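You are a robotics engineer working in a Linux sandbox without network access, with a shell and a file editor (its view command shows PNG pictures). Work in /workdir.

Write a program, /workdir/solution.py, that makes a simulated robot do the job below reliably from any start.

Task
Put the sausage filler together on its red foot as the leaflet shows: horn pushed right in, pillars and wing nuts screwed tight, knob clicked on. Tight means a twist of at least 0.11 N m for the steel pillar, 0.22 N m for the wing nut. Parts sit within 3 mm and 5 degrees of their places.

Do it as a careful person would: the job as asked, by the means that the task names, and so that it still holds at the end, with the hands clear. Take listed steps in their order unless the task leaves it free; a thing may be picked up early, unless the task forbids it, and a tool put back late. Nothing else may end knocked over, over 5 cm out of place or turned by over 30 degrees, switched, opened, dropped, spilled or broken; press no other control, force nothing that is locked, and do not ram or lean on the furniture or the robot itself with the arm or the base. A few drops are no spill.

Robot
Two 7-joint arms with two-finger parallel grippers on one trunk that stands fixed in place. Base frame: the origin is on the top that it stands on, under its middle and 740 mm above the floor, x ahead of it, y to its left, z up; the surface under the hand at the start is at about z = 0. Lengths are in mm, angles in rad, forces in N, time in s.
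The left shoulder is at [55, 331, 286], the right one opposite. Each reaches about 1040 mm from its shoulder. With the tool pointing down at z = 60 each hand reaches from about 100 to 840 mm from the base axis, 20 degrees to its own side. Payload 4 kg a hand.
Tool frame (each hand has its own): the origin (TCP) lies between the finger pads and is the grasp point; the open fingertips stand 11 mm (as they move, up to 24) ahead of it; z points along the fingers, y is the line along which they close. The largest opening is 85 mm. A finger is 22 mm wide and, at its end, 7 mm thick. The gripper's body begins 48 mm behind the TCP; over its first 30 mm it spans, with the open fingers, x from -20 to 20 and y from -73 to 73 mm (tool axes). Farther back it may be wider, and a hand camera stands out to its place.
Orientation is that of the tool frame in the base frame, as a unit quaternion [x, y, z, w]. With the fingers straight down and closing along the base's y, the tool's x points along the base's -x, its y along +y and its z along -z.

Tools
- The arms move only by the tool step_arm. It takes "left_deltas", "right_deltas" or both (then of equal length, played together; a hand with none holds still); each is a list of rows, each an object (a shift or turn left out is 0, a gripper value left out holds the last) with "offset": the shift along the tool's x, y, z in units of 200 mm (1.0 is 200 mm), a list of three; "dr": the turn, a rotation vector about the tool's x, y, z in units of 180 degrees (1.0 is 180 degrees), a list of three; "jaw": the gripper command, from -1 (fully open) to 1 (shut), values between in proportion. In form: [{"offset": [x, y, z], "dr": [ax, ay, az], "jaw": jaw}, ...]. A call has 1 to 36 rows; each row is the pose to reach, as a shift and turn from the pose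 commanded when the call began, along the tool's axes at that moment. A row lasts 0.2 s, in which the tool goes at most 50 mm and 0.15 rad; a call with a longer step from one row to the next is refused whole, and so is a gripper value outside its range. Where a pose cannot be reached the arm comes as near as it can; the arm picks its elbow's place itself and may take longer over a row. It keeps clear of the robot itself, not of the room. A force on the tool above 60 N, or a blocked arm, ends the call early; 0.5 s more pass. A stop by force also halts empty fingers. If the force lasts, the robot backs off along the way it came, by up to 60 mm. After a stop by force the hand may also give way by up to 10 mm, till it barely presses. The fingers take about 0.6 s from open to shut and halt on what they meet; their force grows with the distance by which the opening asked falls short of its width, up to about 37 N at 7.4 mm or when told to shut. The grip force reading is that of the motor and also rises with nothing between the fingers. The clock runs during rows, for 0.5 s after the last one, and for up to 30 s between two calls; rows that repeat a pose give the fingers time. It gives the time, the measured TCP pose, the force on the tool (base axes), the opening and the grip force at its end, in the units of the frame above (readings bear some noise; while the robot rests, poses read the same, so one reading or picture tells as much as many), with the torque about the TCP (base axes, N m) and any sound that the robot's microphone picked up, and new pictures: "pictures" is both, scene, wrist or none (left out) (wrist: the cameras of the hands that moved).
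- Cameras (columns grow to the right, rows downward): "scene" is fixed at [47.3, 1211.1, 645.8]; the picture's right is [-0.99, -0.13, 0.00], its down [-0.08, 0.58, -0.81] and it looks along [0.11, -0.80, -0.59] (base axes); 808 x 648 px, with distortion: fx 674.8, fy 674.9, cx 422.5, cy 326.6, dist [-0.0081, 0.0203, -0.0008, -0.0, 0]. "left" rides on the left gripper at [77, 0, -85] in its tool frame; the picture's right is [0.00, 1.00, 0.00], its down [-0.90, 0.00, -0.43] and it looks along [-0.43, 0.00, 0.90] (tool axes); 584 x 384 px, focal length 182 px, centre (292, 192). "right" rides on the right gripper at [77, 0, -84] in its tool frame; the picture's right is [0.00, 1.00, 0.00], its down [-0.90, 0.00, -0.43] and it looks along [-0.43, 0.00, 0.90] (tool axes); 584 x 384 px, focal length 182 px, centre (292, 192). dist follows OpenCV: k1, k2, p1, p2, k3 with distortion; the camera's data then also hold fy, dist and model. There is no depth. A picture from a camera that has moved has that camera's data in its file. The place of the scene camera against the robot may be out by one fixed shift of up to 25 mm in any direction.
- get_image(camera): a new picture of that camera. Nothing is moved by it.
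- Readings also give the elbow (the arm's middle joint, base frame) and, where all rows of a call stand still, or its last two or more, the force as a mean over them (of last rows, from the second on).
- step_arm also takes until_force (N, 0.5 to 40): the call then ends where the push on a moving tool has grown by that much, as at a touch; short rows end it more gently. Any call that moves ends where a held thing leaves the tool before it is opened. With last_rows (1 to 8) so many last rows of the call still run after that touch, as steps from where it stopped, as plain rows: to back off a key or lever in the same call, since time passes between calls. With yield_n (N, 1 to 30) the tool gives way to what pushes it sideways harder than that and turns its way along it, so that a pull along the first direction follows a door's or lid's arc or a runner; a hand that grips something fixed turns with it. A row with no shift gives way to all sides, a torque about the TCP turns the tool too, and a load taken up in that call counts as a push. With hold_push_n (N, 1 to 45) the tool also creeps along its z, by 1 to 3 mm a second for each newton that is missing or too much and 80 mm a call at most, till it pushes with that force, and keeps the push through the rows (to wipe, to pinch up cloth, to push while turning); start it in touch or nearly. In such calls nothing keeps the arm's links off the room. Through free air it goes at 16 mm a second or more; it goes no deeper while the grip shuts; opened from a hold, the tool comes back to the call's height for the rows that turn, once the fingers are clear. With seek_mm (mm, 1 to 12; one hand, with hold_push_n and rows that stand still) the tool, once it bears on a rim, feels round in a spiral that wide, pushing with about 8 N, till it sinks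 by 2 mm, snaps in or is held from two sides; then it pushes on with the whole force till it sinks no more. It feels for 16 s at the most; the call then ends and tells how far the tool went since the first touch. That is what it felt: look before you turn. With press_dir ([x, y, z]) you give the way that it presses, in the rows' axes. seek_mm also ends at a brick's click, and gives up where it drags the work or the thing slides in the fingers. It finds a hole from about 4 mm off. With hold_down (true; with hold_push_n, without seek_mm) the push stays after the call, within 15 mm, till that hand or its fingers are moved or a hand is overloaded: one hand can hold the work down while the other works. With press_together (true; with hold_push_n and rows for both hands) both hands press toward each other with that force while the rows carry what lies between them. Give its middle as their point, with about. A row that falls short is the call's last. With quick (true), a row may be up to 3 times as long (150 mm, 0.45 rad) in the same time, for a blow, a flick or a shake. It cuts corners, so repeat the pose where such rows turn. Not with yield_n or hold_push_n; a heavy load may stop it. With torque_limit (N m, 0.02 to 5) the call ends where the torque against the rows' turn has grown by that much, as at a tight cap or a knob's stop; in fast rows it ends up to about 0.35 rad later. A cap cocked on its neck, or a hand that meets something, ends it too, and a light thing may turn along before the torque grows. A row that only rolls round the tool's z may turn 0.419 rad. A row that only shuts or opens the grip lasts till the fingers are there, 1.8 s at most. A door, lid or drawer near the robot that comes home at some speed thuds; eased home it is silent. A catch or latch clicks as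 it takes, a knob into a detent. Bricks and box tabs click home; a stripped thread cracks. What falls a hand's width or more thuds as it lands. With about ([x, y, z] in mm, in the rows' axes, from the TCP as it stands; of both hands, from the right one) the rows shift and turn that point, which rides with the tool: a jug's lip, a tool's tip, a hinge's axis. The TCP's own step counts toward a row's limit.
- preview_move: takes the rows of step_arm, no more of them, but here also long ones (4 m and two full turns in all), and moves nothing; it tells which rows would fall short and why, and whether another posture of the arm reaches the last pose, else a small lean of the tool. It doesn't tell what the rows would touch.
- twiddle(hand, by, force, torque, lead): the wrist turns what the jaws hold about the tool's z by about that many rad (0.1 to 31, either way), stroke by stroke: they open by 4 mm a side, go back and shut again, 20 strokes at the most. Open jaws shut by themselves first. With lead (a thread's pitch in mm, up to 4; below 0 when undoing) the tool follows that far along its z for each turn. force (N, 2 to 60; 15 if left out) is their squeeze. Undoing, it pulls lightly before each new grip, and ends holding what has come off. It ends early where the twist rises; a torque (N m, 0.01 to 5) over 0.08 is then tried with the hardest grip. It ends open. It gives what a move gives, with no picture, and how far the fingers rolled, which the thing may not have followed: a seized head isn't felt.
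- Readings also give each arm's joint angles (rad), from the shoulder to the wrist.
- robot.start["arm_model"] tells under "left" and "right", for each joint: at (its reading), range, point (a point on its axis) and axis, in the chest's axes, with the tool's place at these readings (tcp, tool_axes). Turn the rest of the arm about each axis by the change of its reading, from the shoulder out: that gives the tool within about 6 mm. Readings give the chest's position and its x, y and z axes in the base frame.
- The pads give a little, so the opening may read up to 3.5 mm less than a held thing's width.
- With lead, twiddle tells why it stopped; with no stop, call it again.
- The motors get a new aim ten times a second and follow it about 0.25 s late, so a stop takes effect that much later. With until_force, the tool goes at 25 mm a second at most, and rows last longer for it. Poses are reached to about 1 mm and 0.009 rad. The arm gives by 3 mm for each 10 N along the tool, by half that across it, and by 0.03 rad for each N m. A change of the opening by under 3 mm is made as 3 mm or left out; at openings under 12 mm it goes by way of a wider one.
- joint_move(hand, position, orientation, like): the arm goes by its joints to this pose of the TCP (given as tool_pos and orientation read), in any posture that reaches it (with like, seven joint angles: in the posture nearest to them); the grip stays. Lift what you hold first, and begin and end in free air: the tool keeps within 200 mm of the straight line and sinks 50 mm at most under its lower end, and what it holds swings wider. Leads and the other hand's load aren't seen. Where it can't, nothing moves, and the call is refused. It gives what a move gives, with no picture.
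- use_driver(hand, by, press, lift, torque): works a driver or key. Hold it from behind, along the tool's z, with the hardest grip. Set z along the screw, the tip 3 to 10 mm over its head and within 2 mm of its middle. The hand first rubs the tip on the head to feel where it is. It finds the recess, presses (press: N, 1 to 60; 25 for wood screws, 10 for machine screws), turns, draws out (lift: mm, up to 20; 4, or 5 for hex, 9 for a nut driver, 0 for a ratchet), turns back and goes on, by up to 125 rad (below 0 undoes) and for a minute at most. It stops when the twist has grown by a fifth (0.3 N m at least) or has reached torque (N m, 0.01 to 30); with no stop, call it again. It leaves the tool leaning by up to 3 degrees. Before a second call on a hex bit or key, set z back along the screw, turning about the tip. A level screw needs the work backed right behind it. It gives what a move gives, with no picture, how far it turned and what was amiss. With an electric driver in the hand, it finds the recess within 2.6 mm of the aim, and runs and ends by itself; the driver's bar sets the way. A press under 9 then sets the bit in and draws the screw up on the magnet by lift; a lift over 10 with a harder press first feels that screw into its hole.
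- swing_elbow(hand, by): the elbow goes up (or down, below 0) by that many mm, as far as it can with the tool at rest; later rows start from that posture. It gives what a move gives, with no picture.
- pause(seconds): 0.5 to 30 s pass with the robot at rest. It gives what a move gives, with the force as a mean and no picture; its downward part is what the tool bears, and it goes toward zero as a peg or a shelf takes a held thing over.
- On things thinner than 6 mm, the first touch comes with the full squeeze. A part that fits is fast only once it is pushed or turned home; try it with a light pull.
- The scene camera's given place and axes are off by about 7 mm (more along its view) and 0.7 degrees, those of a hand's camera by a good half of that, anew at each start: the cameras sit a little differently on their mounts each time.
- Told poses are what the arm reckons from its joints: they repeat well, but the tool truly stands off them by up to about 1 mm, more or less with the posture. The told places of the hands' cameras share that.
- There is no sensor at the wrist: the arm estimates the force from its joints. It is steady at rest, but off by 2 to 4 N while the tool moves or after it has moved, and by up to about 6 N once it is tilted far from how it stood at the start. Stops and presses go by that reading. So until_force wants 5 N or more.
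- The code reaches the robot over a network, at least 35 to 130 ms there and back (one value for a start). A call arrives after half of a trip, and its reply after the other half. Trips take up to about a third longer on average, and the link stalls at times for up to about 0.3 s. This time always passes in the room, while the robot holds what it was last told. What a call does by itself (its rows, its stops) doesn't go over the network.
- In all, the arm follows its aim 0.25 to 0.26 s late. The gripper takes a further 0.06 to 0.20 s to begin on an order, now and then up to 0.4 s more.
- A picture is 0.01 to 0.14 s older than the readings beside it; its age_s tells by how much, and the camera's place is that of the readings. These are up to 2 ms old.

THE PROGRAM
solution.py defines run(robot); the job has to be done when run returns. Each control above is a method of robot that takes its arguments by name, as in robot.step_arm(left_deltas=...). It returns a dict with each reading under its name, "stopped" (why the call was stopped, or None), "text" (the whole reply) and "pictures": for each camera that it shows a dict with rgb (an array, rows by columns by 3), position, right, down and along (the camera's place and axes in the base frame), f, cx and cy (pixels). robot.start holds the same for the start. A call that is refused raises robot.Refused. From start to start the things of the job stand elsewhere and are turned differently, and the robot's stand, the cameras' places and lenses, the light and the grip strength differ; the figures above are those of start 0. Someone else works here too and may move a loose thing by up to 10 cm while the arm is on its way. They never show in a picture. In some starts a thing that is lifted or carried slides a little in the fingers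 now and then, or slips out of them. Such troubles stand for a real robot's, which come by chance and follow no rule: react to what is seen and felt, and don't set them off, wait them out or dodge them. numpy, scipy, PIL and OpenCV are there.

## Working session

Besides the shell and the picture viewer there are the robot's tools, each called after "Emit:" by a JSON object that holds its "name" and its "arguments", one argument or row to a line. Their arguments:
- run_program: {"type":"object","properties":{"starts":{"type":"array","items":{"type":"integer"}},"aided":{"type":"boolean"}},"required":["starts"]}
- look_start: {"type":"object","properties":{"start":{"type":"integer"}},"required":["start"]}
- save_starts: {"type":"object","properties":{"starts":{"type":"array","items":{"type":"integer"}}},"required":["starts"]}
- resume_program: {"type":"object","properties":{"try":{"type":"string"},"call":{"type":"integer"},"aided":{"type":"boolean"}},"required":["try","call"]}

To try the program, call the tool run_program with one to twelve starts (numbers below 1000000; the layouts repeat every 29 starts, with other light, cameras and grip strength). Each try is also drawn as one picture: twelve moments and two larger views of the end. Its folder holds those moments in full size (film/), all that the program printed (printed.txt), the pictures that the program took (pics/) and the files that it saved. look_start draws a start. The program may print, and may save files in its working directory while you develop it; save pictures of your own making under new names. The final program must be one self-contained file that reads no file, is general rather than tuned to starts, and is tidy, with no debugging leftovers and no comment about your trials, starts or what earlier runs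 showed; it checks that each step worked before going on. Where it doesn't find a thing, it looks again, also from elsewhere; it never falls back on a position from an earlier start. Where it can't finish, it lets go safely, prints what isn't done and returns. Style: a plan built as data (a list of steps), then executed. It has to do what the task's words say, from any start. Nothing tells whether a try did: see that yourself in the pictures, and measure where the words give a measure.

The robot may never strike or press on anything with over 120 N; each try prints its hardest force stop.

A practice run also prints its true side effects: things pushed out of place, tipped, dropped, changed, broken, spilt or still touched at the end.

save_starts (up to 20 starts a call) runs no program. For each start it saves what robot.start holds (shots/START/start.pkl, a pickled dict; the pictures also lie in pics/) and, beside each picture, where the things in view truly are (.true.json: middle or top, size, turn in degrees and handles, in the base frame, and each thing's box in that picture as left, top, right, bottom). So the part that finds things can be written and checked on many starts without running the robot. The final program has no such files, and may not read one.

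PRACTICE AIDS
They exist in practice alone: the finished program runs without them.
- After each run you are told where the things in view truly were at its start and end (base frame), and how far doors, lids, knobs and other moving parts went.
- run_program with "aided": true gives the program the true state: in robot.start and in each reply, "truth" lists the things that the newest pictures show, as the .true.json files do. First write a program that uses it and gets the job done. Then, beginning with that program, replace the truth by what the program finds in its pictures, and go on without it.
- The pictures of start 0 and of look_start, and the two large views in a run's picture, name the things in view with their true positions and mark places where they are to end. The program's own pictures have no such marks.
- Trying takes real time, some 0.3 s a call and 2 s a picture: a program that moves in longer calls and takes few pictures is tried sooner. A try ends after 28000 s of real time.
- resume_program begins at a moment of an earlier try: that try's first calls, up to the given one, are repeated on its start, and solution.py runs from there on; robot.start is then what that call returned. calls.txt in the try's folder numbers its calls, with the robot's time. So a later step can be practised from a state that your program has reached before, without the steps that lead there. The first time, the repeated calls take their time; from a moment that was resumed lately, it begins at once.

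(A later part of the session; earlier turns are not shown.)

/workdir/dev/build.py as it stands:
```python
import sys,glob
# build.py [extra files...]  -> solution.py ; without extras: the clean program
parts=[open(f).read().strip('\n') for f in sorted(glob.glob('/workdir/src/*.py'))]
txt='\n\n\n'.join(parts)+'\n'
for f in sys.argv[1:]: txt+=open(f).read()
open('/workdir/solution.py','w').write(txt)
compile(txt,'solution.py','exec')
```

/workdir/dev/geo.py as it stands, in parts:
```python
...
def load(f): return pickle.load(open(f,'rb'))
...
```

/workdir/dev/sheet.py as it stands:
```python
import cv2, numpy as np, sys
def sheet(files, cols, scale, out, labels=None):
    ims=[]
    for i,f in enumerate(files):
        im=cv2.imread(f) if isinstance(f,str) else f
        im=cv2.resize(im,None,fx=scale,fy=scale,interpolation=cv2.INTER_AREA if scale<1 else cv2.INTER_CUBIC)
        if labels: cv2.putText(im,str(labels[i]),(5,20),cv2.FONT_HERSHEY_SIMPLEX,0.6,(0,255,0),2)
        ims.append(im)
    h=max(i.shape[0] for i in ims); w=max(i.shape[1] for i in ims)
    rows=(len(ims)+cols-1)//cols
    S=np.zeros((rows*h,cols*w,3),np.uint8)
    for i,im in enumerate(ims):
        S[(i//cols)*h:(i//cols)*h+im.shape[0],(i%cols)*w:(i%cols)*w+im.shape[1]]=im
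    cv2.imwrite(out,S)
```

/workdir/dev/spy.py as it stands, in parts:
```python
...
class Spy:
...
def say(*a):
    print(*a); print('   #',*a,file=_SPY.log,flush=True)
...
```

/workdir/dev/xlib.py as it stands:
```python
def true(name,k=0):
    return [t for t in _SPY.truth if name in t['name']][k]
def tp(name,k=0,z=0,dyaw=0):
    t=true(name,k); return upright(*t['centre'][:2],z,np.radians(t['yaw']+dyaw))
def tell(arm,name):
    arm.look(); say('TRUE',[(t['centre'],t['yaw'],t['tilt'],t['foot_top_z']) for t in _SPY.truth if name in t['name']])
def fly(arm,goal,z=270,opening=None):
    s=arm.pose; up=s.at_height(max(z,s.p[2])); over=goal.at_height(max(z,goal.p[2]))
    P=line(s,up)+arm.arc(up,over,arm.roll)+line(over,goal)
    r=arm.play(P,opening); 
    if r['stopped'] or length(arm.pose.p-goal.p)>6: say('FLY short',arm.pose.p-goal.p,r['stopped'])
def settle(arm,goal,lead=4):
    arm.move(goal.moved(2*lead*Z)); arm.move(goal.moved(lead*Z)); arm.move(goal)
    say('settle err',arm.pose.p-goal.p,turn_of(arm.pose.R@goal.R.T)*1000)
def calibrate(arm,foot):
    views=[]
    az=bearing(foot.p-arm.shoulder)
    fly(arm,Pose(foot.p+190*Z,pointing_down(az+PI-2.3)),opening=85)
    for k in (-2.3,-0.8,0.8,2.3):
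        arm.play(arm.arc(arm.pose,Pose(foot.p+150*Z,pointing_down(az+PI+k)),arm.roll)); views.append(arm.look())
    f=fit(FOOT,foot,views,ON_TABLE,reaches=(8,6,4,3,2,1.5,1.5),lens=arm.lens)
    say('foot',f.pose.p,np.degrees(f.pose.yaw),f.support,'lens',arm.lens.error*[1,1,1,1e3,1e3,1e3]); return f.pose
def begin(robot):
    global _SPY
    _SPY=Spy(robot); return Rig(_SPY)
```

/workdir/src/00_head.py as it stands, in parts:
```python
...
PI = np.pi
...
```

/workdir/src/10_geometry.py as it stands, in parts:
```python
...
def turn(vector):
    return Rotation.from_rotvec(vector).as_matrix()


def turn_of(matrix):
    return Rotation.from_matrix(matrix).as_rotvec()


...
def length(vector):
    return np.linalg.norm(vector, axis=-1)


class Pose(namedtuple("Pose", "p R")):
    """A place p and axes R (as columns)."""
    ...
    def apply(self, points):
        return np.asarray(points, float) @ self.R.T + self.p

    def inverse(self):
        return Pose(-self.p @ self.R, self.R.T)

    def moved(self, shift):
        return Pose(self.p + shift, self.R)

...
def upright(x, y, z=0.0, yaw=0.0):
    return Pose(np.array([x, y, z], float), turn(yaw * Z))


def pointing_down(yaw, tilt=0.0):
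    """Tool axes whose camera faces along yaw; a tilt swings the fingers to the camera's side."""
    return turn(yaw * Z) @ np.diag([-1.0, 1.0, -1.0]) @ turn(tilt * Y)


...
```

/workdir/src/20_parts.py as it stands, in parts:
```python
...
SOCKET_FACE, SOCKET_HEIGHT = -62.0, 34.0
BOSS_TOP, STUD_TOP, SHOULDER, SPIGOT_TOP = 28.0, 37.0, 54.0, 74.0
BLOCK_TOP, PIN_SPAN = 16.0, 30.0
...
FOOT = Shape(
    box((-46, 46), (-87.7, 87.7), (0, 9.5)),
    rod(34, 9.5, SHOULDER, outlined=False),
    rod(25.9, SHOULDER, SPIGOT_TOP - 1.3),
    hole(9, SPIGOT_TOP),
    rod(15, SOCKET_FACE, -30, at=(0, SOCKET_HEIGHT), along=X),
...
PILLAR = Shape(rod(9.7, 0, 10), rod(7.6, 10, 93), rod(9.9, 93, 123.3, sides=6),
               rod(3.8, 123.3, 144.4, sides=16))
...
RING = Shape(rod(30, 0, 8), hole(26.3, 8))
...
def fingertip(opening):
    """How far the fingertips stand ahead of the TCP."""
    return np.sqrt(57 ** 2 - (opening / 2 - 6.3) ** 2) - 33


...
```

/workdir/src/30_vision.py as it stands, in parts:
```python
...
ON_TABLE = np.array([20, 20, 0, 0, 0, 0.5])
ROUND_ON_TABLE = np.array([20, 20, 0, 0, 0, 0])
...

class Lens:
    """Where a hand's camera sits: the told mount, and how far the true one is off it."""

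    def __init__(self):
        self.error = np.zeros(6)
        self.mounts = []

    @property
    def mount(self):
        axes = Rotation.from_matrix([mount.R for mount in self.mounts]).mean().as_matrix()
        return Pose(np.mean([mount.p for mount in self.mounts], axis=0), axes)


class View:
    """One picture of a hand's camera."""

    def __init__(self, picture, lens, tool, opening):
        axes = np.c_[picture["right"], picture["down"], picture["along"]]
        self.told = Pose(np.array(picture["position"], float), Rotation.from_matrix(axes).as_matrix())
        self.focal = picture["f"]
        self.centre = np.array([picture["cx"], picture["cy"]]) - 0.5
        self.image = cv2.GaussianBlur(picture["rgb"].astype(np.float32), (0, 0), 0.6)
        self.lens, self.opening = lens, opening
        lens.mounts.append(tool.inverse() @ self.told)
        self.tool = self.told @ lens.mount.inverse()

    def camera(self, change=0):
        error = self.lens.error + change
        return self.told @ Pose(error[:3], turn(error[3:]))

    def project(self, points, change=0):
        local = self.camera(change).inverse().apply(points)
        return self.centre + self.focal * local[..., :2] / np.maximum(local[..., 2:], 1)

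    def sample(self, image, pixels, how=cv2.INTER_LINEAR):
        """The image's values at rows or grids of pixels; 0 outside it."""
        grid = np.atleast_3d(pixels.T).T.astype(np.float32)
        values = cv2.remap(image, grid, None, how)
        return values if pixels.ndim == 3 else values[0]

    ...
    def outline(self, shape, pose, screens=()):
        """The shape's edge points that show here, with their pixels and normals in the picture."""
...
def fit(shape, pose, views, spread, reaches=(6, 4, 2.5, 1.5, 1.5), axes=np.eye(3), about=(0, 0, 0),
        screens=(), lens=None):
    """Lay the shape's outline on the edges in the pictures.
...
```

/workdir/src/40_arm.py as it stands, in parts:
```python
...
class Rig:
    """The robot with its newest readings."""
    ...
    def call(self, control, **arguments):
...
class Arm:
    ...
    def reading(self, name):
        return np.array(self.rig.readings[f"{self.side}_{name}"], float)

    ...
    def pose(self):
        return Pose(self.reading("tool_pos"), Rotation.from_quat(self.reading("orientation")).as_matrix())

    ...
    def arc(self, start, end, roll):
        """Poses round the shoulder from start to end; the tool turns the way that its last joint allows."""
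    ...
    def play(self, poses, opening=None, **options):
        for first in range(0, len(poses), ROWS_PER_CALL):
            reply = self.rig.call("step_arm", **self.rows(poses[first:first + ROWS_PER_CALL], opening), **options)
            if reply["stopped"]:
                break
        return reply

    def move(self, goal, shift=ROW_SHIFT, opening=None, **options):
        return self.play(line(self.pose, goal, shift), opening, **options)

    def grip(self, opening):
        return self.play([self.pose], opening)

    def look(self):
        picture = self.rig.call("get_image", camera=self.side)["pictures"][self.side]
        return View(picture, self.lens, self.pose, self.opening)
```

```bash
cd /workdir; tail -22 runs/010_start21/spy.txt | grep -v '#' | cut -c1-260 | head -8; python3 - <<'E'
import pickle,numpy as np,glob
from scipy.spatial.transform import Rotation as R
for f in sorted(glob.glob('/workdir/runs/009_start21/*.pkl'))[:24:2]:
    D=pickle.load(open(f,'rb')); p=D['pic']; h=min(D['pose'],key=lambda h:np.linalg.norm(D['pose'][h][0]-p['position'])); P,Rt=D['pose'][h]
    A=np.c_[p['right'],p['down'],p['along']]; M=np.array([[0,-0.903,-0.4295],[1,0,0],[0,-0.4295,0.903]])
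    Rp=A@M.T
    print(f[-10:],h,np.round(Rp.T@(p['position']-P),1),np.round(R.from_matrix(Rt.T@Rp).as_rotvec()*1000,1),np.round(p['position']-P-Rp@[76.8,0,-84.2],1))
E
```

```text
27 40.9 step_arm {'left_deltas': 16, 'until_force': 8} p=[185.7, 20.7, 47.9] F=[-2.8, 0.6, -0.6] T=[-0.14, -0.44, -0.04] w=28.9 g=44.6 q7=-1.166 stopped in row 16 (left hand): the force on the tool changed by as much as was asked; the commanded pose now lies o
28 None get_image {'camera': 'left'}   taken
29 41.8 step_arm {'left_deltas': 1} p=[185.7, 21.0, 47.8] F=[-5.6, 0.1, -0.5] T=[-0.13, -0.41, -0.03] w=28.9 g=44.1 q7=-1.162 
30 42.5 step_arm {'left_deltas': 1} p=[185.7, 21.0, 47.8] F=[-8.6, -0.6, 0.1] T=[-0.16, -0.41, -0.02] w=28.9 g=43.6 q7=-1.161 
31 43.3 step_arm {'left_deltas': 1} p=[185.7, 21.0, 47.8] F=[-11.4, -1.1, 0.4] T=[-0.17, -0.39, 0.0] w=28.9 g=43.9 q7=-1.157 
32 44.1 step_arm {'left_deltas': 1} p=[185.7, 21.0, 47.8] F=[-15.7, -0.9, 1.0] T=[-0.17, -0.39, 0.02] w=28.9 g=43.4 q7=-1.155 
33 44.8 step_arm {'left_deltas': 1} p=[185.7, 21.0, 47.8] F=[-18.7, -1.4, 1.3] T=[-0.17, -0.41, 0.04] w=28.9 g=43.7 q7=-1.154 
34 45.6 step_arm {'left_deltas': 1} p=[185.7, 21.0, 47.8] F=[-21.7, -1.8, 1.5] T=[-0.18, -0.4, 0.06] w=28.9 g=43.8 q7=-1.15 
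t21/c0.pkl left [ 76.3   0.3 -84.3] [-0.1 -0.6 -1.4] [0.6 0.1 0.1]
t21/c2.pkl left [ 76.7  -0.9 -84.2] [1.2 0.9 0.3] [0.9 0.1 0. ]
t21/c4.pkl left [ 77.3   0.5 -84.5] [-1.3 -1.7 -0.3] [ 0.6 -0.5  0.3]
t21/c6.pkl left [ 76.6   0.6 -84.5] [ 0.7 -1.6 -0.9] [ 0.6 -0.1  0.3]
21/fs2.pkl left [ 77.4  -0.  -84.3] [-1.9 -1.9 -1.7] [0.5 0.  0.3]
/horn2.pkl left [ 76.5  -0.2 -84.2] [ 2.  -1.2 -0.7] [ 0.3  0.2 -0. ]
knob21.pkl right [ 76.8   0.5 -84. ] [-1.1  0.1 -0.5] [ 0.2 -0.4 -0.1]
1/nut0.pkl left [ 77.2   0.4 -84.2] [-0.9  1.  -0.2] [ 0.5 -0.4  0. ]
1/nut2.pkl left [ 76.7  -0.6 -84.5] [-0.9 -0.2 -2.7] [ 0.6 -0.1  0.3]
1/pil0.pkl left [ 77.5  -0.  -84.7] [-1.3 -0.2 -0.6] [0.7 0.  0.5]
1/pil2.pkl left [ 76.5   0.7 -84.7] [-1.4 -3.7 -0.1] [0.7 0.1 0.6]
/pist1.pkl right [ 76.3   0.6 -84.1] [-1.3 -1.5  0.1] [-0.3 -0.8  0.2]
```

```bash
cd /workdir; grep "^27" runs/010_start21/spy.txt | cut -c230-; cat > dev/lib.py <<'E'
import sys,os,glob,pickle,json
exec(''.join(open(f).read()+'\n' for f in sorted(glob.glob('/workdir/src/*.py'))))
from sheet import sheet
np.set_printoptions(precision=2,suppress=True,linewidth=200)
def draw(v,sh,pose,size=60,zoom=5,centre=None,gamma=0.7,screens=(),extra=()):
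    uv=v.outline(sh,pose,screens)[1]
    c=np.round(((uv.min(0)+uv.max(0))/2 if len(uv) else v.project(pose.p)) if centre is None else centre).astype(int); c=np.clip(c,0,[584,384])
    im=cv2.copyMakeBorder(np.clip(v.image[...,::-1],0,255).astype(np.uint8),300,300,300,300,0)[c[1]+300-size:c[1]+300+size,c[0]+300-size:c[0]+300+size]
    im=cv2.resize((255*(im/255.)**gamma).astype(np.uint8),None,fx=zoom,fy=zoom,interpolation=cv2.INTER_CUBIC)
    for pts,col in [(uv,(0,255,0))]+[(v.outline(s,p)[1],(255,0,255)) for s,p in extra]:
        for u in (pts-c+size+0.5)*zoom-0.5: cv2.circle(im,tuple(int(x) for x in np.round(u*16)),12,col,-1,cv2.LINE_AA,4)
    return im
E
cd dev; python3 - <<'E'
from lib import *
lens=Lens(); V=[];D=[]
for f in [f'../runs/009_start21/c{i}.pkl' for i in range(7)]+[f'../runs/009_start21/fs{i}.pkl' for i in (1,2)]+[f'../runs/006_start21/f{i}.pkl' for i in range(8)]:
    d=pickle.load(open(f,'rb')); t=Pose(*d['pose']['left']); v=View(d['pic'],lens,t,85); V.append(v)
    M=np.array([[0,-0.903,-0.4295],[1,0,0],[0,-0.4295,0.903]]); D.append(v.told.p-t.p-v.told.R@M.T@[76.8,0,-84.2])
f=fit(FOOT,upright(260,20),V,ON_TABLE,lens=lens); print(f.pose.p,lens.error*[1,1,1,1e3,1e3,1e3],f.support)
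for v,d in zip(V,D):
    g=fit(FOOT,f.pose,[v],[5,5,0,0,0,0.1],reaches=(2,1.5,1.5)); print(g.pose.p-f.pose.p,d-np.mean(D,0),round(np.degrees(g.pose.yaw),2),round(g.support,2))
E
```

```text
; the commanded pose now lies on the row's line, as far along as the tool got
[260.51  20.     0.  ] [-1.39 -0.34 -0.89 -1.59 -0.81 -1.76] 0.7274502404907952
[-0.27  0.02  0.  ] [-0.11  0.14 -0.1 ] -0.02 0.74
[-0.1  -0.08  0.  ] [-0.01  0.12 -0.34] -0.1 0.77
[ 0.23 -0.07  0.  ] [ 0.18  0.11 -0.2 ] -0.09 0.73
[0.1  0.05 0.  ] [0.17 0.19 0.03] -0.21 0.73
[-0.05 -0.09  0.  ] [-0.12 -0.47  0.1 ] -0.26 0.7
[0.33 0.21 0.  ] [ 0.03 -0.05 -0.06] -0.17 0.77
[0.14 0.12 0.  ] [-0.1  -0.13  0.1 ] -0.18 0.75
[-1.24  0.28  0.  ] [0.22 0.18 0.25] -0.05 0.6
[0.04 0.11 0.  ] [-0.14  0.03  0.07] -0.15 0.76
[-0.18 -0.05  0.  ] [-0.23  0.15  0.11] -0.11 0.76
[-0.31  0.01  0.  ] [-0.22  0.13 -0.06] -0.05 0.76
[0.05 0.37 0.  ] [-0.26  0.03  0.4 ] -0.08 0.67
[ 0.17 -0.09  0.  ] [ 0.42  0.18 -0.41] -0.09 0.77
[-0.01 -0.    0.  ] [0.26 0.02 0.27] -0.12 0.76
[-0.02 -0.23  0.  ] [ 0.18 -0.25  0.18] -0.13 0.76
[ 0.11 -0.22  0.  ] [ 0.13 -0.36 -0.22] 0.07 0.79
[-0.13 -0.24  0.  ] [-0.41 -0.04 -0.12] -0.17 0.76
```

```bash
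cd /workdir; python3 - <<'E'
s=open('src/30_vision.py').read()
a=s.index('class Lens:'); b=s.index('    def project(')
s=s[:a]+'''class Lens:
    """Where a hand's camera sits: its told mount, and the error of that mount."""

    def __init__(self):
        self.error = np.zeros(6)
        self.sightings = []
        self.mount = self.offset = None

    def note(self, tool, camera):
        """Learn the mount, and the steady offset between told camera places and told tool places."""
        self.sightings.append((tool, camera))
        terms = np.vstack([np.c_[tool.R, np.eye(3)] for tool, _ in self.sightings] + [0.2 * np.eye(6)[3:]])
        gaps = np.concatenate([camera.p - tool.p for tool, camera in self.sightings] + [np.zeros(3)])
        place, self.offset = np.split(np.linalg.lstsq(terms, gaps, rcond=None)[0], 2)
        axes = Rotation.from_matrix([tool.R.T @ camera.R for tool, camera in self.sightings])
        self.mount = Pose(place, axes.mean().as_matrix())


class View:
    """One picture of a hand's camera."""

    def __init__(self, picture, lens, tool, opening):
        axes = np.c_[picture["right"], picture["down"], picture["along"]]
        self.told = Pose(np.array(picture["position"], float), Rotation.from_matrix(axes).as_matrix())
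        self.focal = picture["f"]
        self.centre = np.array([picture["cx"], picture["cy"]]) - 0.5
        self.image = cv2.GaussianBlur(picture["rgb"].astype(np.float32), (0, 0), 0.6)
        self.lens, self.opening = lens, opening
        lens.note(tool, self.told)

    @property
    def tool(self):
        return self.told.moved(-self.lens.offset) @ self.lens.mount.inverse()

    def camera(self, change=0):
        error = self.lens.error + change
        return self.told.moved(-self.lens.offset) @ Pose(error[:3], turn(error[3:]))

'''+s[b:]
open('src/30_vision.py','w').write(s)
s=open('dev/xlib.py').read()
s=s.replace('''    _SPY=Spy(robot); return Rig(_SPY)''','''    _SPY=Spy(robot); say('keys',[k for k in robot.start if not k.startswith(('left','right'))]); return Rig(_SPY)''')
s+='''
def inhand(arm,shape,held,about,spread=(3,0.3,0.5,0.005,0.05,0.02)):
    v=arm.look(); f=fit(shape,v.tool@held,[v],spread,axes=v.tool.R,about=about,reaches=(4,3,2,1.5,1.5)); h2=v.tool.inverse()@f.pose
    say('held',held.p,'->',h2.p,turn_of(h2.R@held.R.T)*1000,f.support); return h2
def pick(arm,shape,pose,yaw,z,opening,width,spread=ON_TABLE,off=(0,0),shut=0,dz=60):
    G=lambda q: Pose(q.apply((*off,z)),pointing_down(q.yaw+yaw))
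    fly(arm,G(pose).moved(dz*Z),opening=85)
    v=arm.look(); f=fit(shape,pose,[v],spread); say('found',pose.p,'->',f.pose.p,np.degrees(f.pose.yaw),f.support); pose=f.pose
    arm.grip(opening); settle(arm,G(pose)); arm.grip(shut); held=arm.pose.inverse()@pose; say('w',arm.opening)
    held=Pose(held.p-held.apply((*off,z))*Y,held.R)
    return held
'''
open('dev/xlib.py','w').write(s)
E
cat > dev/x1.py <<'E'
def run(robot):
    rig=begin(robot); L,R=rig.arms; arm=L
    arm.move(arm.pose.moved(-X*12)); arm.grip(50); arm.move(arm.pose.moved(100*Z)); tell(arm,'horn')
    foot=calibrate(arm,upright(262,22))
    pil=tp('steel pillar',1,z=16,dyaw=90)
    held=pick(arm,PILLAR,pil,PI,108,40,17,dz=70)
    arm.move(arm.pose.moved(20*Z)); tell(arm,'steel pillar')
    seat=foot@upright(0,-62,BOSS_TOP)
    fly(arm,(seat.moved(40*Z))@held.inverse(),z=290); tell(arm,'steel pillar')
    held=inhand(arm,PILLAR,held,(0,0,108))
    settle(arm,(seat.moved(13*Z))@held.inverse()); tell(arm,'steel pillar')
    r=arm.move((seat.moved(-1*Z))@held.inverse(),shift=1.5,until_force=6); say(r['stopped'],(seat.inverse()@arm.pose@held).p); tell(arm,'steel pillar')
    for k in range(4):
        r=rig.call('twiddle',hand='left',by=12,force=20,torque=0.16,lead=1.25); say((seat.inverse()@arm.pose@held).p); tell(arm,'steel pillar')
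E
python3 dev/build.py dev/spy.py dev/xlib.py dev/x1.py
```

```text
(no output)
```

Emit:
{"name": "resume_program", "arguments": {
  "try": "010_start21",
  "call": 37,
  "aided": true
}}

```text
start 21: the program ran to its end; ended at 193 s after 39 calls; force stops 0; side effects: none; picture: runs/011_start21/film.png
truly, at the start (base frame, mm): orange seal ring middle [104.0, 16.0, 4.0], turned 2.0 degrees; steel barrel middle [130.0, -135.0, 45.0], turned -175.0 degrees; white piston middle [173.0, -268.0, 66.0], turned 106.0 degrees; red crossbar middle [114.0, 187.0, 7.0], turned 107.0 degrees; rubber buffer middle [345.0, -73.0, 7.0], turned 86.0 degrees; white filling horn middle [297.0, 290.0, 13.0], turned -75.0 degrees; steel pillar middle [247.0, 178.0, 88.0], turned -88.0 degrees; steel pillar middle [307.0, 180.0, 88.0], turned -88.0 degrees; wing nut middle [192.0, 329.0, 11.0], turned 112.0 degrees; wing nut middle [419.0, 258.0, 11.0], turned 5.0 degrees; wooden push knob middle [240.0, -140.0, 17.0], turned 114.0 degrees; sausage filler leaflet middle [527.0, -5.0, 133.0], turned -99.0 degrees; notched end panel middle [402.0, 475.0, 112.0], turned 90.0 degrees; notched end panel middle [362.0, 475.0, 112.0], turned 90.0 degrees; clear front panel middle [322.0, 475.0, 112.0], turned 90.0 degrees; white back panel middle [282.0, 475.0, 112.0], turned 90.0 degrees
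truly, at the end (base frame, mm): orange seal ring middle [104.0, 16.0, 4.0], turned 2.0 degrees; steel barrel middle [130.0, -135.0, 45.0], turned -175.0 degrees; white piston middle [173.0, -268.0, 66.0], turned 106.0 degrees; red crossbar middle [114.0, 187.0, 7.0], turned 107.0 degrees; rubber buffer middle [345.0, -73.0, 7.0], turned 86.0 degrees; white filling horn middle [170.0, 20.0, 32.0], turned -90.0 degrees; steel pillar middle [247.0, 178.0, 88.0], turned -87.0 degrees; steel pillar middle [260.0, -42.0, 102.0], turned -89.0 degrees; wing nut middle [192.0, 329.0, 11.0], turned 112.0 degrees; wing nut middle [419.0, 258.0, 11.0], turned 5.0 degrees; wooden push knob middle [240.0, -140.0, 17.0], turned 114.0 degrees; pillar block middle [277.0, 179.0, 13.0], turned 2.0 degrees; sausage filler leaflet middle [527.0, -5.0, 133.0], turned -99.0 degrees; blue link middle [252.0, -347.0, 8.0], turned -87.0 degrees; green resistor block middle [314.0, -346.0, 11.0], turned -87.0 degrees; blue link middle [190.0, -345.0, 8.0], turned -94.0 degrees
keys ['stopped', 'text', 't', 'chest position', 'chest axes', 'taken', 'truth', 'pictures', 'arm_model']
TRUE [([170.0, 20.0, 32.0], -90.0, 93, [17.0, 47.0])]
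foot [260.07  19.75   0.  ] -0.21696188696355279 0.7349069542558015 lens [-1.48  0.13 -0.64  0.12 -1.13 -0.67]
found [307. 180.  16.] -> [306.51 179.92  16.  ] 0.2809040377756852 0.5853408978834859
settle err [ 0.49 -0.52  0.5 ] [ 4.01 -3.99 -6.9 ]
w 16.9
TRUE [([247.0, 178.0, 88.0], -87.0, 0, [16.0, 161.0]), ([307.0, 180.0, 108.0], -89.0, 0, [36.0, 180.0])]
TRUE [([247.0, 178.0, 88.0], -87.0, 0, [16.0, 161.0]), ([261.0, -43.0, 141.0], -90.0, 0, [68.0, 213.0])]
held [ -0.7    0.22 108.4 ] -> [  0.64  -0.23 108.47] [3.73 6.04 4.06] 0.6447345399147352
settle err [ 1.37 -0.1  -0.17] [ 1.72  3.95 -1.38]
TRUE [([247.0, 178.0, 88.0], -87.0, 0, [16.0, 161.0]), ([261.0, -43.0, 113.0], -90.0, 1, [41.0, 186.0])]
stopped in row 7 (left hand): the force on the tool changed by as much as was asked; the commanded pose now lies on the row's line, as far along as the tool got [-0.06  1.    5.93]
TRUE [([247.0, 178.0, 88.0], -87.0, 0, [16.0, 161.0]), ([260.0, -42.0, 106.0], -90.0, 0, [34.0, 178.0])]
[-1.79 -0.39  3.34]
TRUE [([247.0, 178.0, 88.0], -87.0, 0, [16.0, 161.0]), ([260.0, -42.0, 104.0], -58.0, 0, [32.0, 176.0])]
[-0.3   0.34  2.43]
TRUE [([247.0, 178.0, 88.0], -87.0, 0, [16.0, 161.0]), ([260.0, -42.0, 102.0], -85.0, 0, [30.0, 175.0])]
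[0.09 0.37 2.33]
TRUE [([247.0, 178.0, 88.0], -87.0, 0, [16.0, 161.0]), ([260.0, -42.0, 102.0], -87.0, 0, [30.0, 175.0])]
[0.38 0.4  2.23]
TRUE [([247.0, 178.0, 88.0], -87.0, 0, [16.0, 161.0]), ([260.0, -42.0, 102.0], -89.0, 0, [30.0, 175.0])]
```

```bash
cd /workdir; grep -E "twiddle|until" runs/011_start21/spy.txt | cut -c1-700; head -8 runs/011_start21/spy.txt | cut -c1-300
```

```text
30 84.8 step_arm {'left_deltas': 10, 'until_force': 6} p=[260.0, -41.7, 142.4] F=[-0.9, -0.4, -1.3] T=[0.12, -0.38, 0.08] w=16.9 g=44.1 q7=-0.618 stopped in row 7 (left hand): the force on the tool changed by as much as was asked; the commanded pose now lies on the row's line, as far along as the tool got
32 132.2 twiddle {'hand': 'left', 'by': 12, 'force': 20, 'torque': 0.16, 'lead': 1.25} p=[259.0, -42.4, 139.8] F=[-0.9, 0.3, 0.3] T=[0.02, -0.27, -0.07] w=25.5 g=0.0 q7=1.127 fingers rolled: 12.008 | strokes: 5
34 171.5 twiddle {'hand': 'left', 'by': 12, 'force': 20, 'torque': 0.16, 'lead': 1.25} p=[259.7, -42.2, 138.9] F=[-1.1, 1.5, 1.5] T=[-0.17, -0.2, -0.1] w=25.5 g=0.1 q7=0.614 fingers rolled: 6.545 | strokes: 5 | stopped: the twist at the wrist rose to the torque asked for
36 182.5 twiddle {'hand': 'left', 'by': 12, 'force': 20, 'torque': 0.16, 'lead': 1.25} p=[259.8, -42.1, 138.8] F=[-2.8, -0.6, 2.0] T=[0.11, -0.51, 0.09] w=25.5 g=0.1 q7=0.658 fingers rolled: 0.035 | strokes: 2 | stopped: the twist at the wrist rose to the torque asked for
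38 193.4 twiddle {'hand': 'left', 'by': 12, 'force': 20, 'torque': 0.16, 'lead': 1.25} p=[259.8, -42.0, 138.7] F=[-1.1, -0.2, 2.1] T=[0.05, -0.21, -0.11] w=26.0 g=0.1 q7=0.681 fingers rolled: 0.035 | strokes: 2 | stopped: the twist at the wrist rose to the torque asked for
   # keys ['stopped', 'text', 't', 'chest position', 'chest axes', 'taken', 'truth', 'pictures', 'arm_model']
1 48.0 step_arm {'left_deltas': 1} p=[185.6, 21.0, 47.7] F=[-3.1, 0.5, -0.1] T=[-0.22, -0.45, -0.08] w=28.9 g=43.7 q7=-1.164 
2 49.1 step_arm {'left_deltas': 1} p=[185.6, 21.0, 47.7] F=[-2.7, 0.7, 0.2] T=[-0.21, -0.45, -0.07] w=49.9 g=0.0 q7=-1.164 
3 50.3 step_arm {'left_deltas': 3} p=[185.5, 20.4, 148.4] F=[-0.8, 0.5, -0.7] T=[0.0, -0.09, -0.1] w=49.9 g=0.0 q7=-1.166 
4 None get_image {'camera': 'left'}   taken
   # TRUE [([170.0, 20.0, 32.0], -90.0, 93, [17.0, 47.0])]
5 57.0 step_arm {'left_deltas': 30} p=[262.1, 22.0, 189.9] F=[-1.1, 0.9, 2.0] T=[-0.05, -0.14, -0.05] w=85.3 g=0.1 q7=2.175 
6 57.7 step_arm {'left_deltas': 1} p=[261.8, 21.1, 149.0] F=[-2.7, 1.4, 0.4] T=[-0.16, -0.33, 0.0] w=85.3 g=0.1 q7=2.162 
```

```bash
cd /workdir; sed -i 's/BOSS_TOP, STUD_TOP, SHOULDER, SPIGOT_TOP = 28.0, 37.0/BOSS_TOP, STUD_TOP, SHOULDER, SPIGOT_TOP = 30.0, 37.5/' src/20_parts.py; cat > dev/x1.py <<'E'
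def run(robot):
    rig=begin(robot); L,R=rig.arms; arm=L
    def rel(d,n=1,**k): return arm.play([arm.pose.moved(np.array(d,float))]*n,**k)
    for k in range(8):
        r=rel(X*2); say(arm.pose.p,arm.reading('ft_force'))
        if length(arm.reading('ft_force'))>48: break
    tell(arm,'horn')
    for k in range(12):
        r=rel(-X*3); say(arm.pose.p,arm.reading('ft_force'))
        if arm.reading('ft_force')[0]>5 or arm.pose.p[0]<183: break
    tell(arm,'horn'); arm.grip(50); rel(Z*45); rel(Z*45); tell(arm,'horn')
    rng=np.random.default_rng(0)
    for mode in 'ABCD':
        E=[]
        for i in range(7):
            goal=Pose(np.array([300,0,200.])+rng.uniform(-60,60,3)*[1,1,0.3],pointing_down(PI+rng.uniform(-1,1)))
            arm.play(arm.arc(arm.pose,goal.moved(45*Z),arm.roll)+[goal.moved(16*Z)])
            e=[arm.pose.p-goal.p-16*Z]
            for h in (12,8,4,0):
                if mode=='A': arm.move(goal.moved(h*Z))
                if mode=='B': arm.play([Pose(goal.p+h*Z,arm.pose.R)])
                if mode=='C': arm.play([Pose(arm.pose.p+(goal.p+h*Z-arm.pose.p)*[.5,.5,1],arm.pose.R)])
                if mode=='D': arm.play([Pose(arm.pose.p+(goal.p+h*Z-arm.pose.p)*[.7,.7,1],arm.pose.R)]*4)
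                e.append(arm.pose.p-goal.p-h*Z)
            E.append([length(x[:2]) for x in e]+[1000*length(turn_of(arm.pose.R@goal.R.T)[:2])])
        say(mode,np.mean(E,0),np.max(E,0))
E
python3 dev/build.py dev/spy.py dev/xlib.py dev/x1.py
```

```text
(no output)
```

Emit:
{"name": "resume_program", "arguments": {
  "try": "010_start21",
  "call": 37,
  "aided": true
}}

```text
start 21: the program ran to its end; ended at 215 s after 161 calls; force stops 0; side effects: none; picture: runs/012_start21/film.png
truly, at the start (base frame, mm): orange seal ring middle [104.0, 16.0, 4.0], turned 2.0 degrees; steel barrel middle [130.0, -135.0, 45.0], turned -175.0 degrees; white piston middle [173.0, -268.0, 66.0], turned 106.0 degrees; red crossbar middle [114.0, 187.0, 7.0], turned 107.0 degrees; rubber buffer middle [345.0, -73.0, 7.0], turned 86.0 degrees; white filling horn middle [297.0, 290.0, 13.0], turned -75.0 degrees; steel pillar middle [247.0, 178.0, 88.0], turned -88.0 degrees; steel pillar middle [307.0, 180.0, 88.0], turned -88.0 degrees; wing nut middle [192.0, 329.0, 11.0], turned 112.0 degrees; wing nut middle [419.0, 258.0, 11.0], turned 5.0 degrees; wooden push knob middle [240.0, -140.0, 17.0], turned 114.0 degrees; sausage filler leaflet middle [527.0, -5.0, 133.0], turned -99.0 degrees; notched end panel middle [402.0, 475.0, 112.0], turned 90.0 degrees; notched end panel middle [362.0, 475.0, 112.0], turned 90.0 degrees; clear front panel middle [322.0, 475.0, 112.0], turned 90.0 degrees; white back panel middle [282.0, 475.0, 112.0], turned 90.0 degrees
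truly, at the end (base frame, mm): orange seal ring middle [104.0, 16.0, 4.0], turned 2.0 degrees; steel barrel middle [130.0, -135.0, 45.0], turned -175.0 degrees; white piston middle [173.0, -268.0, 66.0], turned 106.0 degrees; red crossbar middle [114.0, 187.0, 7.0], turned 107.0 degrees; rubber buffer middle [345.0, -73.0, 7.0], turned 86.0 degrees; white filling horn middle [167.0, 20.0, 32.0], turned -90.0 degrees; steel pillar middle [247.0, 178.0, 88.0], turned -88.0 degrees; steel pillar middle [307.0, 180.0, 88.0], turned -88.0 degrees; wing nut middle [192.0, 329.0, 11.0], turned 112.0 degrees; wing nut middle [419.0, 258.0, 11.0], turned 5.0 degrees; wooden push knob middle [240.0, -140.0, 17.0], turned 114.0 degrees; pillar block middle [277.0, 179.0, 13.0], turned 2.0 degrees; sausage filler leaflet middle [527.0, -5.0, 133.0], turned -99.0 degrees; blue link middle [252.0, -347.0, 8.0], turned -87.0 degrees; blue link middle [190.0, -345.0, 8.0], turned -94.0 degrees; circuit leaflet middle [518.0, -630.0, 133.0], turned -90.0 degrees
keys ['stopped', 'text', 't', 'chest position', 'chest axes', 'taken', 'truth', 'pictures', 'arm_model']
[185.6  20.9  47.7] [-31.8  -2.3   2.6]
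[185.7  20.9  47.7] [-34.6  -2.7   2.9]
[185.9  20.9  47.6] [-39.8  -3.9   3.2]
[186.1  20.8  47.6] [-42.6  -4.6   3.2]
[186.6  20.8  47.6] [-45.8  -4.7   4. ]
[186.7  20.8  47.6] [-47.7  -5.5   1.9]
TRUE [([171.0, 20.0, 34.0], -90.0, 90, [21.0, 47.0])]
[186.8  20.7  47.6] [-41.6  -4.9   2. ]
[186.8  20.7  47.6] [-35.7  -3.5   4.3]
[186.7  20.7  47.6] [-28.7  -3.1   3.4]
[186.6  20.7  47.5] [-23.7  -1.9   2.8]
[186.5  20.7  47.4] [-18.4  -0.3   2.2]
[186.4  20.6  47.3] [-12.9   0.7   1.8]
[186.1  20.5  47.1] [-5.7  0.7  0.9]
[186.1  20.5  46.9] [-1.6 -0.6 -0.9]
[182.6  20.2  47. ] [ 0.5 -0.7  1.3]
TRUE [([167.0, 20.0, 33.0], -90.0, 92, [19.0, 47.0])]
TRUE [([167.0, 20.0, 32.0], -90.0, 93, [16.0, 47.0])]
A [0.61 0.63 0.47 0.53 0.42 5.08] [1.08 1.23 1.2  0.78 0.89 6.33]
B [0.54 0.63 0.53 0.67 0.41 4.3 ] [0.88 1.19 0.86 1.25 1.11 6.  ]
C [0.73 0.55 0.45 0.47 0.41 4.46] [1.09 1.16 0.61 0.99 0.81 6.33]
D [0.73 0.48 0.35 0.52 0.64 1.71] [1.13 0.86 0.65 0.91 1.08 4.  ]
```

```bash
cd /workdir
cat >> dev/xlib.py <<'E'
def put(arm,name,shape,held,seat,above,about,z=290,force=6,off=(0,0,0),rot=0,look=True):
    fly(arm,(seat.moved((above+25)*Z))@held.inverse(),z=z); tell(arm,name)
    if look: held=inhand(arm,shape,held,about)
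    seat=seat.moved(np.array(off,float))
    settle(arm,(seat.moved(above*Z))@held.inverse()); tell(arm,name)
    r=arm.move((seat.moved(-3*Z))@held.inverse(),shift=2,until_force=force); say('DOWN',bool(r['stopped']),(arm.pose@held).p-seat.p,arm.reading('ft_force')); tell(arm,name)
    return held
E
cat > dev/x1.py <<'E'
def run(robot):
    rig=begin(robot); L,R=rig.arms; arm=L
    arm.grip(40); arm.move(arm.pose.moved(120*Z))
    arm.look(); arm.lens.error=np.array([-1.48,.13,-.64,.12e-3,-1.13e-3,-.67e-3])
    foot=upright(260.1,19.75,0,-0.003)
    held=pick(arm,PILLAR,upright(247,178,16,0.05),PI,108,40,17,dz=70)
    put(arm,'steel pillar',PILLAR,held,foot@upright(0,62,BOSS_TOP),12,(0,0,108),off=(1.5,1.5,0))
    r=rig.call('twiddle',hand='left',by=28,force=20,torque=0.16,lead=1.25); tell(arm,'steel pillar')
    arm.grip(40); arm.move(arm.pose.moved(120*Z))
    fly(arm,Pose(np.array([180,20,270.]),pointing_down(PI/2)));arm.look()
    held=pick(arm,RING,upright(104,16),PI/2,fingertip(58)+1.5,75,60,spread=ROUND_ON_TABLE,shut=64)
    for w in (61,58,55):
        arm.grip(w); say(w,arm.opening,arm.reading('gripper_force')); arm.look(); say(true('ring'))
        if arm.reading('gripper_force')>4: break
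    arm.move(arm.pose.moved(30*Z)); tell(arm,'ring')
    put(arm,'ring',RING,held,foot@upright(0,0,SHOULDER,PI/2-0.7),24,(0,0,4))
    arm.grip(70); tell(arm,'ring'); arm.move(arm.pose.moved(140*Z)); tell(arm,'ring')
E
python3 dev/build.py dev/spy.py dev/xlib.py dev/x1.py
```

```text
(no output)
```

Emit:
{"name": "resume_program", "arguments": {
  "try": "011_start21",
  "call": 76,
  "aided": true
}}

```text
start 21: the program ran to its end; ended at 266 s after 53 calls; force stops 1, the hardest at 60 N; side effects: none; picture: runs/013_start21/film.png
truly, at the start (base frame, mm): orange seal ring middle [104.0, 16.0, 4.0], turned 2.0 degrees; steel barrel middle [130.0, -135.0, 45.0], turned -175.0 degrees; white piston middle [173.0, -268.0, 66.0], turned 106.0 degrees; red crossbar middle [114.0, 187.0, 7.0], turned 107.0 degrees; rubber buffer middle [345.0, -73.0, 7.0], turned 86.0 degrees; white filling horn middle [297.0, 290.0, 13.0], turned -75.0 degrees; steel pillar middle [247.0, 178.0, 88.0], turned -88.0 degrees; steel pillar middle [307.0, 180.0, 88.0], turned -88.0 degrees; wing nut middle [192.0, 329.0, 11.0], turned 112.0 degrees; wing nut middle [419.0, 258.0, 11.0], turned 5.0 degrees; wooden push knob middle [240.0, -140.0, 17.0], turned 114.0 degrees; sausage filler leaflet middle [527.0, -5.0, 133.0], turned -99.0 degrees; notched end panel middle [402.0, 475.0, 112.0], turned 90.0 degrees; notched end panel middle [362.0, 475.0, 112.0], turned 90.0 degrees; clear front panel middle [322.0, 475.0, 112.0], turned 90.0 degrees; white back panel middle [282.0, 475.0, 112.0], turned 90.0 degrees
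truly, at the end (base frame, mm): orange seal ring middle [104.0, 16.0, 4.0], turned 2.0 degrees; steel barrel middle [130.0, -135.0, 45.0], turned -175.0 degrees; white piston middle [173.0, -268.0, 66.0], turned 106.0 degrees; red crossbar middle [114.0, 187.0, 7.0], turned 107.0 degrees; rubber buffer middle [345.0, -73.0, 7.0], turned 86.0 degrees; white filling horn middle [166.0, 20.0, 31.0], turned -90.0 degrees; steel pillar middle [347.0, 72.0, 14.0], turned -113.0 degrees; steel pillar middle [260.0, -42.0, 102.0], turned -89.0 degrees; wing nut middle [192.0, 329.0, 11.0], turned 112.0 degrees; wing nut middle [419.0, 258.0, 11.0], turned 5.0 degrees; wooden push knob middle [240.0, -140.0, 17.0], turned 114.0 degrees; pillar block middle [276.0, 179.0, 13.0], turned 2.0 degrees; sausage filler leaflet middle [527.0, -5.0, 133.0], turned -99.0 degrees; blue link middle [252.0, -347.0, 8.0], turned -87.0 degrees; green resistor block middle [314.0, -346.0, 11.0], turned -87.0 degrees; blue link middle [190.0, -345.0, 8.0], turned -94.0 degrees
keys ['stopped', 'text', 't', 'chest position', 'chest axes', 'taken', 'truth', 'pictures', 'arm_model']
found [247. 178.  16.] -> [246.79 177.96  16.  ] 1.4003377286094068 0.6396971493745652
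settle err [0.41 0.54 0.1 ] [-3.97 -2.05 -0.44]
w 16.9
TRUE [([260.0, 81.0, 140.0], -89.0, 1, [67.0, 212.0]), ([260.0, -42.0, 102.0], -89.0, 0, [30.0, 175.0])]
held [ -0.64  -0.43 108.3 ] -> [ -0.81   0.03 108.29] [ -5.69  -1.08 -11.3 ] 0.698282385022736
settle err [0.13 0.11 0.11] [ 4.31 -2.97  0.74]
TRUE [([262.0, 83.0, 114.0], -90.0, 0, [42.0, 187.0]), ([260.0, -42.0, 102.0], -89.0, 0, [30.0, 175.0])]
DOWN True [ 0.87 -0.54  7.91] [-1.3  1.   1.3]
TRUE [([262.0, 82.0, 110.0], -90.0, 0, [38.0, 183.0]), ([260.0, -42.0, 102.0], -89.0, 0, [30.0, 175.0])]
TRUE [([347.0, 72.0, 14.0], -113.0, 97, [-7.0, 36.0]), ([260.0, -42.0, 102.0], -89.0, 0, [30.0, 175.0])]
found [104.  16.   0.] -> [103.62  15.67   0.  ] -0.0 0.6543650831342406
settle err [ 1.08 -1.77  7.52] [-7.07 -4.24  2.83]
w 67.6
61 64.7 3.1
{'name': 'orange seal ring', 'centre': [104.0, 16.0, 4.0], 'size': [60.0, 60.0, 8.0], 'yaw': 2.0, 'tilt': 0, 'foot_top_z': [0.0, 8.0]}
58 61.1 2.1
{'name': 'orange seal ring', 'centre': [104.0, 16.0, 4.0], 'size': [60.0, 60.0, 8.0], 'yaw': 2.0, 'tilt': 0, 'foot_top_z': [0.0, 8.0]}
55 58.8 3.0
{'name': 'orange seal ring', 'centre': [104.0, 16.0, 4.0], 'size': [60.0, 60.0, 8.0], 'yaw': 2.0, 'tilt': 0, 'foot_top_z': [0.0, 8.0]}
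TRUE [([104.0, 16.0, 4.0], 2.0, 0, [0.0, 8.0])]
TRUE [([104.0, 16.0, 4.0], 2.0, 0, [0.0, 8.0])]
held [-1.93  0.09 27.99] -> [-2.49  0.17 28.05] [-0.03  6.14  1.63] 0.170091107225916
settle err [-0.45  0.19  0.26] [ 3.8  -2.41  0.16]
TRUE [([104.0, 16.0, 4.0], 2.0, 0, [0.0, 8.0])]
DOWN False [ 0.29 -0.39 -3.04] [-0.4 -0.6  2.5]
TRUE [([104.0, 16.0, 4.0], 2.0, 0, [0.0, 8.0])]
TRUE [([104.0, 16.0, 4.0], 2.0, 0, [0.0, 8.0])]
TRUE [([104.0, 16.0, 4.0], 2.0, 0, [0.0, 8.0])]
```

```bash
cd /workdir; grep -v "#" runs/013_start21/spy.txt | sed -n '17,36p' | cut -c1-400; cd dev; python3 - <<'E'
from lib import *
fs=sorted(glob.glob('../runs/013_start21/r0*.pkl')); print([f[-8:-4] for f in fs])
sheet([pickle.load(open(f,'rb'))['pictures']['left']['rgb'][40:330,142:442,::-1].copy() for f in fs[3:11]],4,1.5,'out/a.png',[f[-8:-4] for f in fs[3:11]])
E
```

```text
17 None get_image {'camera': 'left'}   taken
18 212.0 step_arm {'left_deltas': 8, 'until_force': 6} p=[262.6, 82.3, 146.2] F=[-1.3, 1.0, 1.3] T=[-0.11, -0.26, 0.04] w=16.9 g=43.2 q7=-1.065 stopped in row 5 (left hand): the force on the tool changed by as much as was asked; the commanded pose now lies on the row's line, as far along as the tool got
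19 None get_image {'camera': 'left'}   taken
20 235.5 twiddle {'hand': 'left', 'by': 28, 'force': 20, 'torque': 0.16, 'lead': 1.25} p=[262.5, 82.4, 143.8] F=[-0.8, -0.1, 2.0] T=[-0.02, -0.11, 0.0] w=0.0 g=35.2 q7=0.593 heard: thud | fingers rolled: 5.061 | strokes: 2 | stopped: the grip shut on nothing
21 None get_image {'camera': 'left'}   taken
22 236.8 step_arm {'left_deltas': 1} p=[262.5, 82.4, 143.8] F=[-1.0, -0.1, 1.9] T=[-0.01, -0.15, 0.0] w=40.0 g=0.1 q7=0.593 
23 238.0 step_arm {'left_deltas': 3} p=[261.7, 82.6, 263.3] F=[-0.3, -0.8, 0.5] T=[0.12, -0.22, 0.03] w=40.0 g=0.2 q7=0.874 
24 239.6 step_arm {'left_deltas': 5} p=[180.1, 20.0, 270.5] F=[-1.2, 1.1, 1.4] T=[-0.13, -0.2, 0.01] w=40.0 g=0.1 q7=0.258 
25 None get_image {'camera': 'left'}   taken
26 242.8 step_arm {'left_deltas': 8} p=[103.9, 16.4, 80.8] F=[-1.2, 0.2, 1.6] T=[0.01, -0.13, 0.11] w=85.3 g=0.1 q7=-0.358 
27 None get_image {'camera': 'left'}   taken
28 243.9 step_arm {'left_deltas': 1} p=[104.2, 16.5, 80.8] F=[-1.3, 0.2, 1.5] T=[0.02, -0.13, 0.11] w=75.1 g=0.0 q7=-0.36 
29 245.2 step_arm {'left_deltas': 2} p=[107.3, 14.3, 40.7] F=[-2.2, 0.4, 3.3] T=[0.16, -0.25, 0.05] w=76.4 g=0.6 q7=-0.497 left hand out of reach, approached as far as the arm can: row 2 (row 2: the arm would meet the robot's body; short by 4.0 mm and 0.0 rad) | stops so far: 1, the hardest at 60 N | stopped in row 2 (left hand): the force on the tool passed its limit at 60 N (the readings are fro
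30 246.2 step_arm {'left_deltas': 1} p=[104.9, 13.7, 28.3] F=[-3.3, -0.4, 13.9] T=[0.15, -0.4, 0.02] w=80.3 g=0.0 q7=-0.497 stops so far: 1, the hardest at 60 N
31 247.5 step_arm {'left_deltas': 1} p=[104.7, 13.9, 28.3] F=[-1.9, -0.9, 8.6] T=[0.06, -0.63, -0.05] w=80.3 g=0.1 q7=-0.499 left hand out of reach, approached as far as the arm can: row 1 (row 1: the arm would meet the robot's body; short by 7.0 mm and 0.0 rad) | stops so far: 1, the hardest at 60 N
32 249.0 step_arm {'left_deltas': 1} p=[105.8, 13.8, 28.0] F=[1.7, -1.2, 7.6] T=[0.1, -0.45, -0.08] w=67.6 g=3.9 q7=-0.496 stops so far: 1, the hardest at 60 N
33 250.0 step_arm {'left_deltas': 1} p=[105.9, 13.5, 28.5] F=[0.5, -1.3, 8.3] T=[-0.03, -0.38, 0.01] w=64.7 g=3.1 q7=-0.494 stops so far: 1, the hardest at 60 N
34 None get_image {'camera': 'left'}   taken
35 251.7 step_arm {'left_deltas': 1} p=[104.9, 13.8, 29.1] F=[-0.4, -1.5, 9.0] T=[0.28, -0.41, -0.02] w=61.1 g=2.1 q7=-0.501 stops so far: 1, the hardest at 60 N
36 None get_image {'camera': 'left'}   taken
['0003', '0005', '0012', '0013', '0017', '0019', '0021', '0025', '0027', '0034', '0036', '0038', '0040', '0042', '0043', '0047', '0049', '0051', '0053']
```

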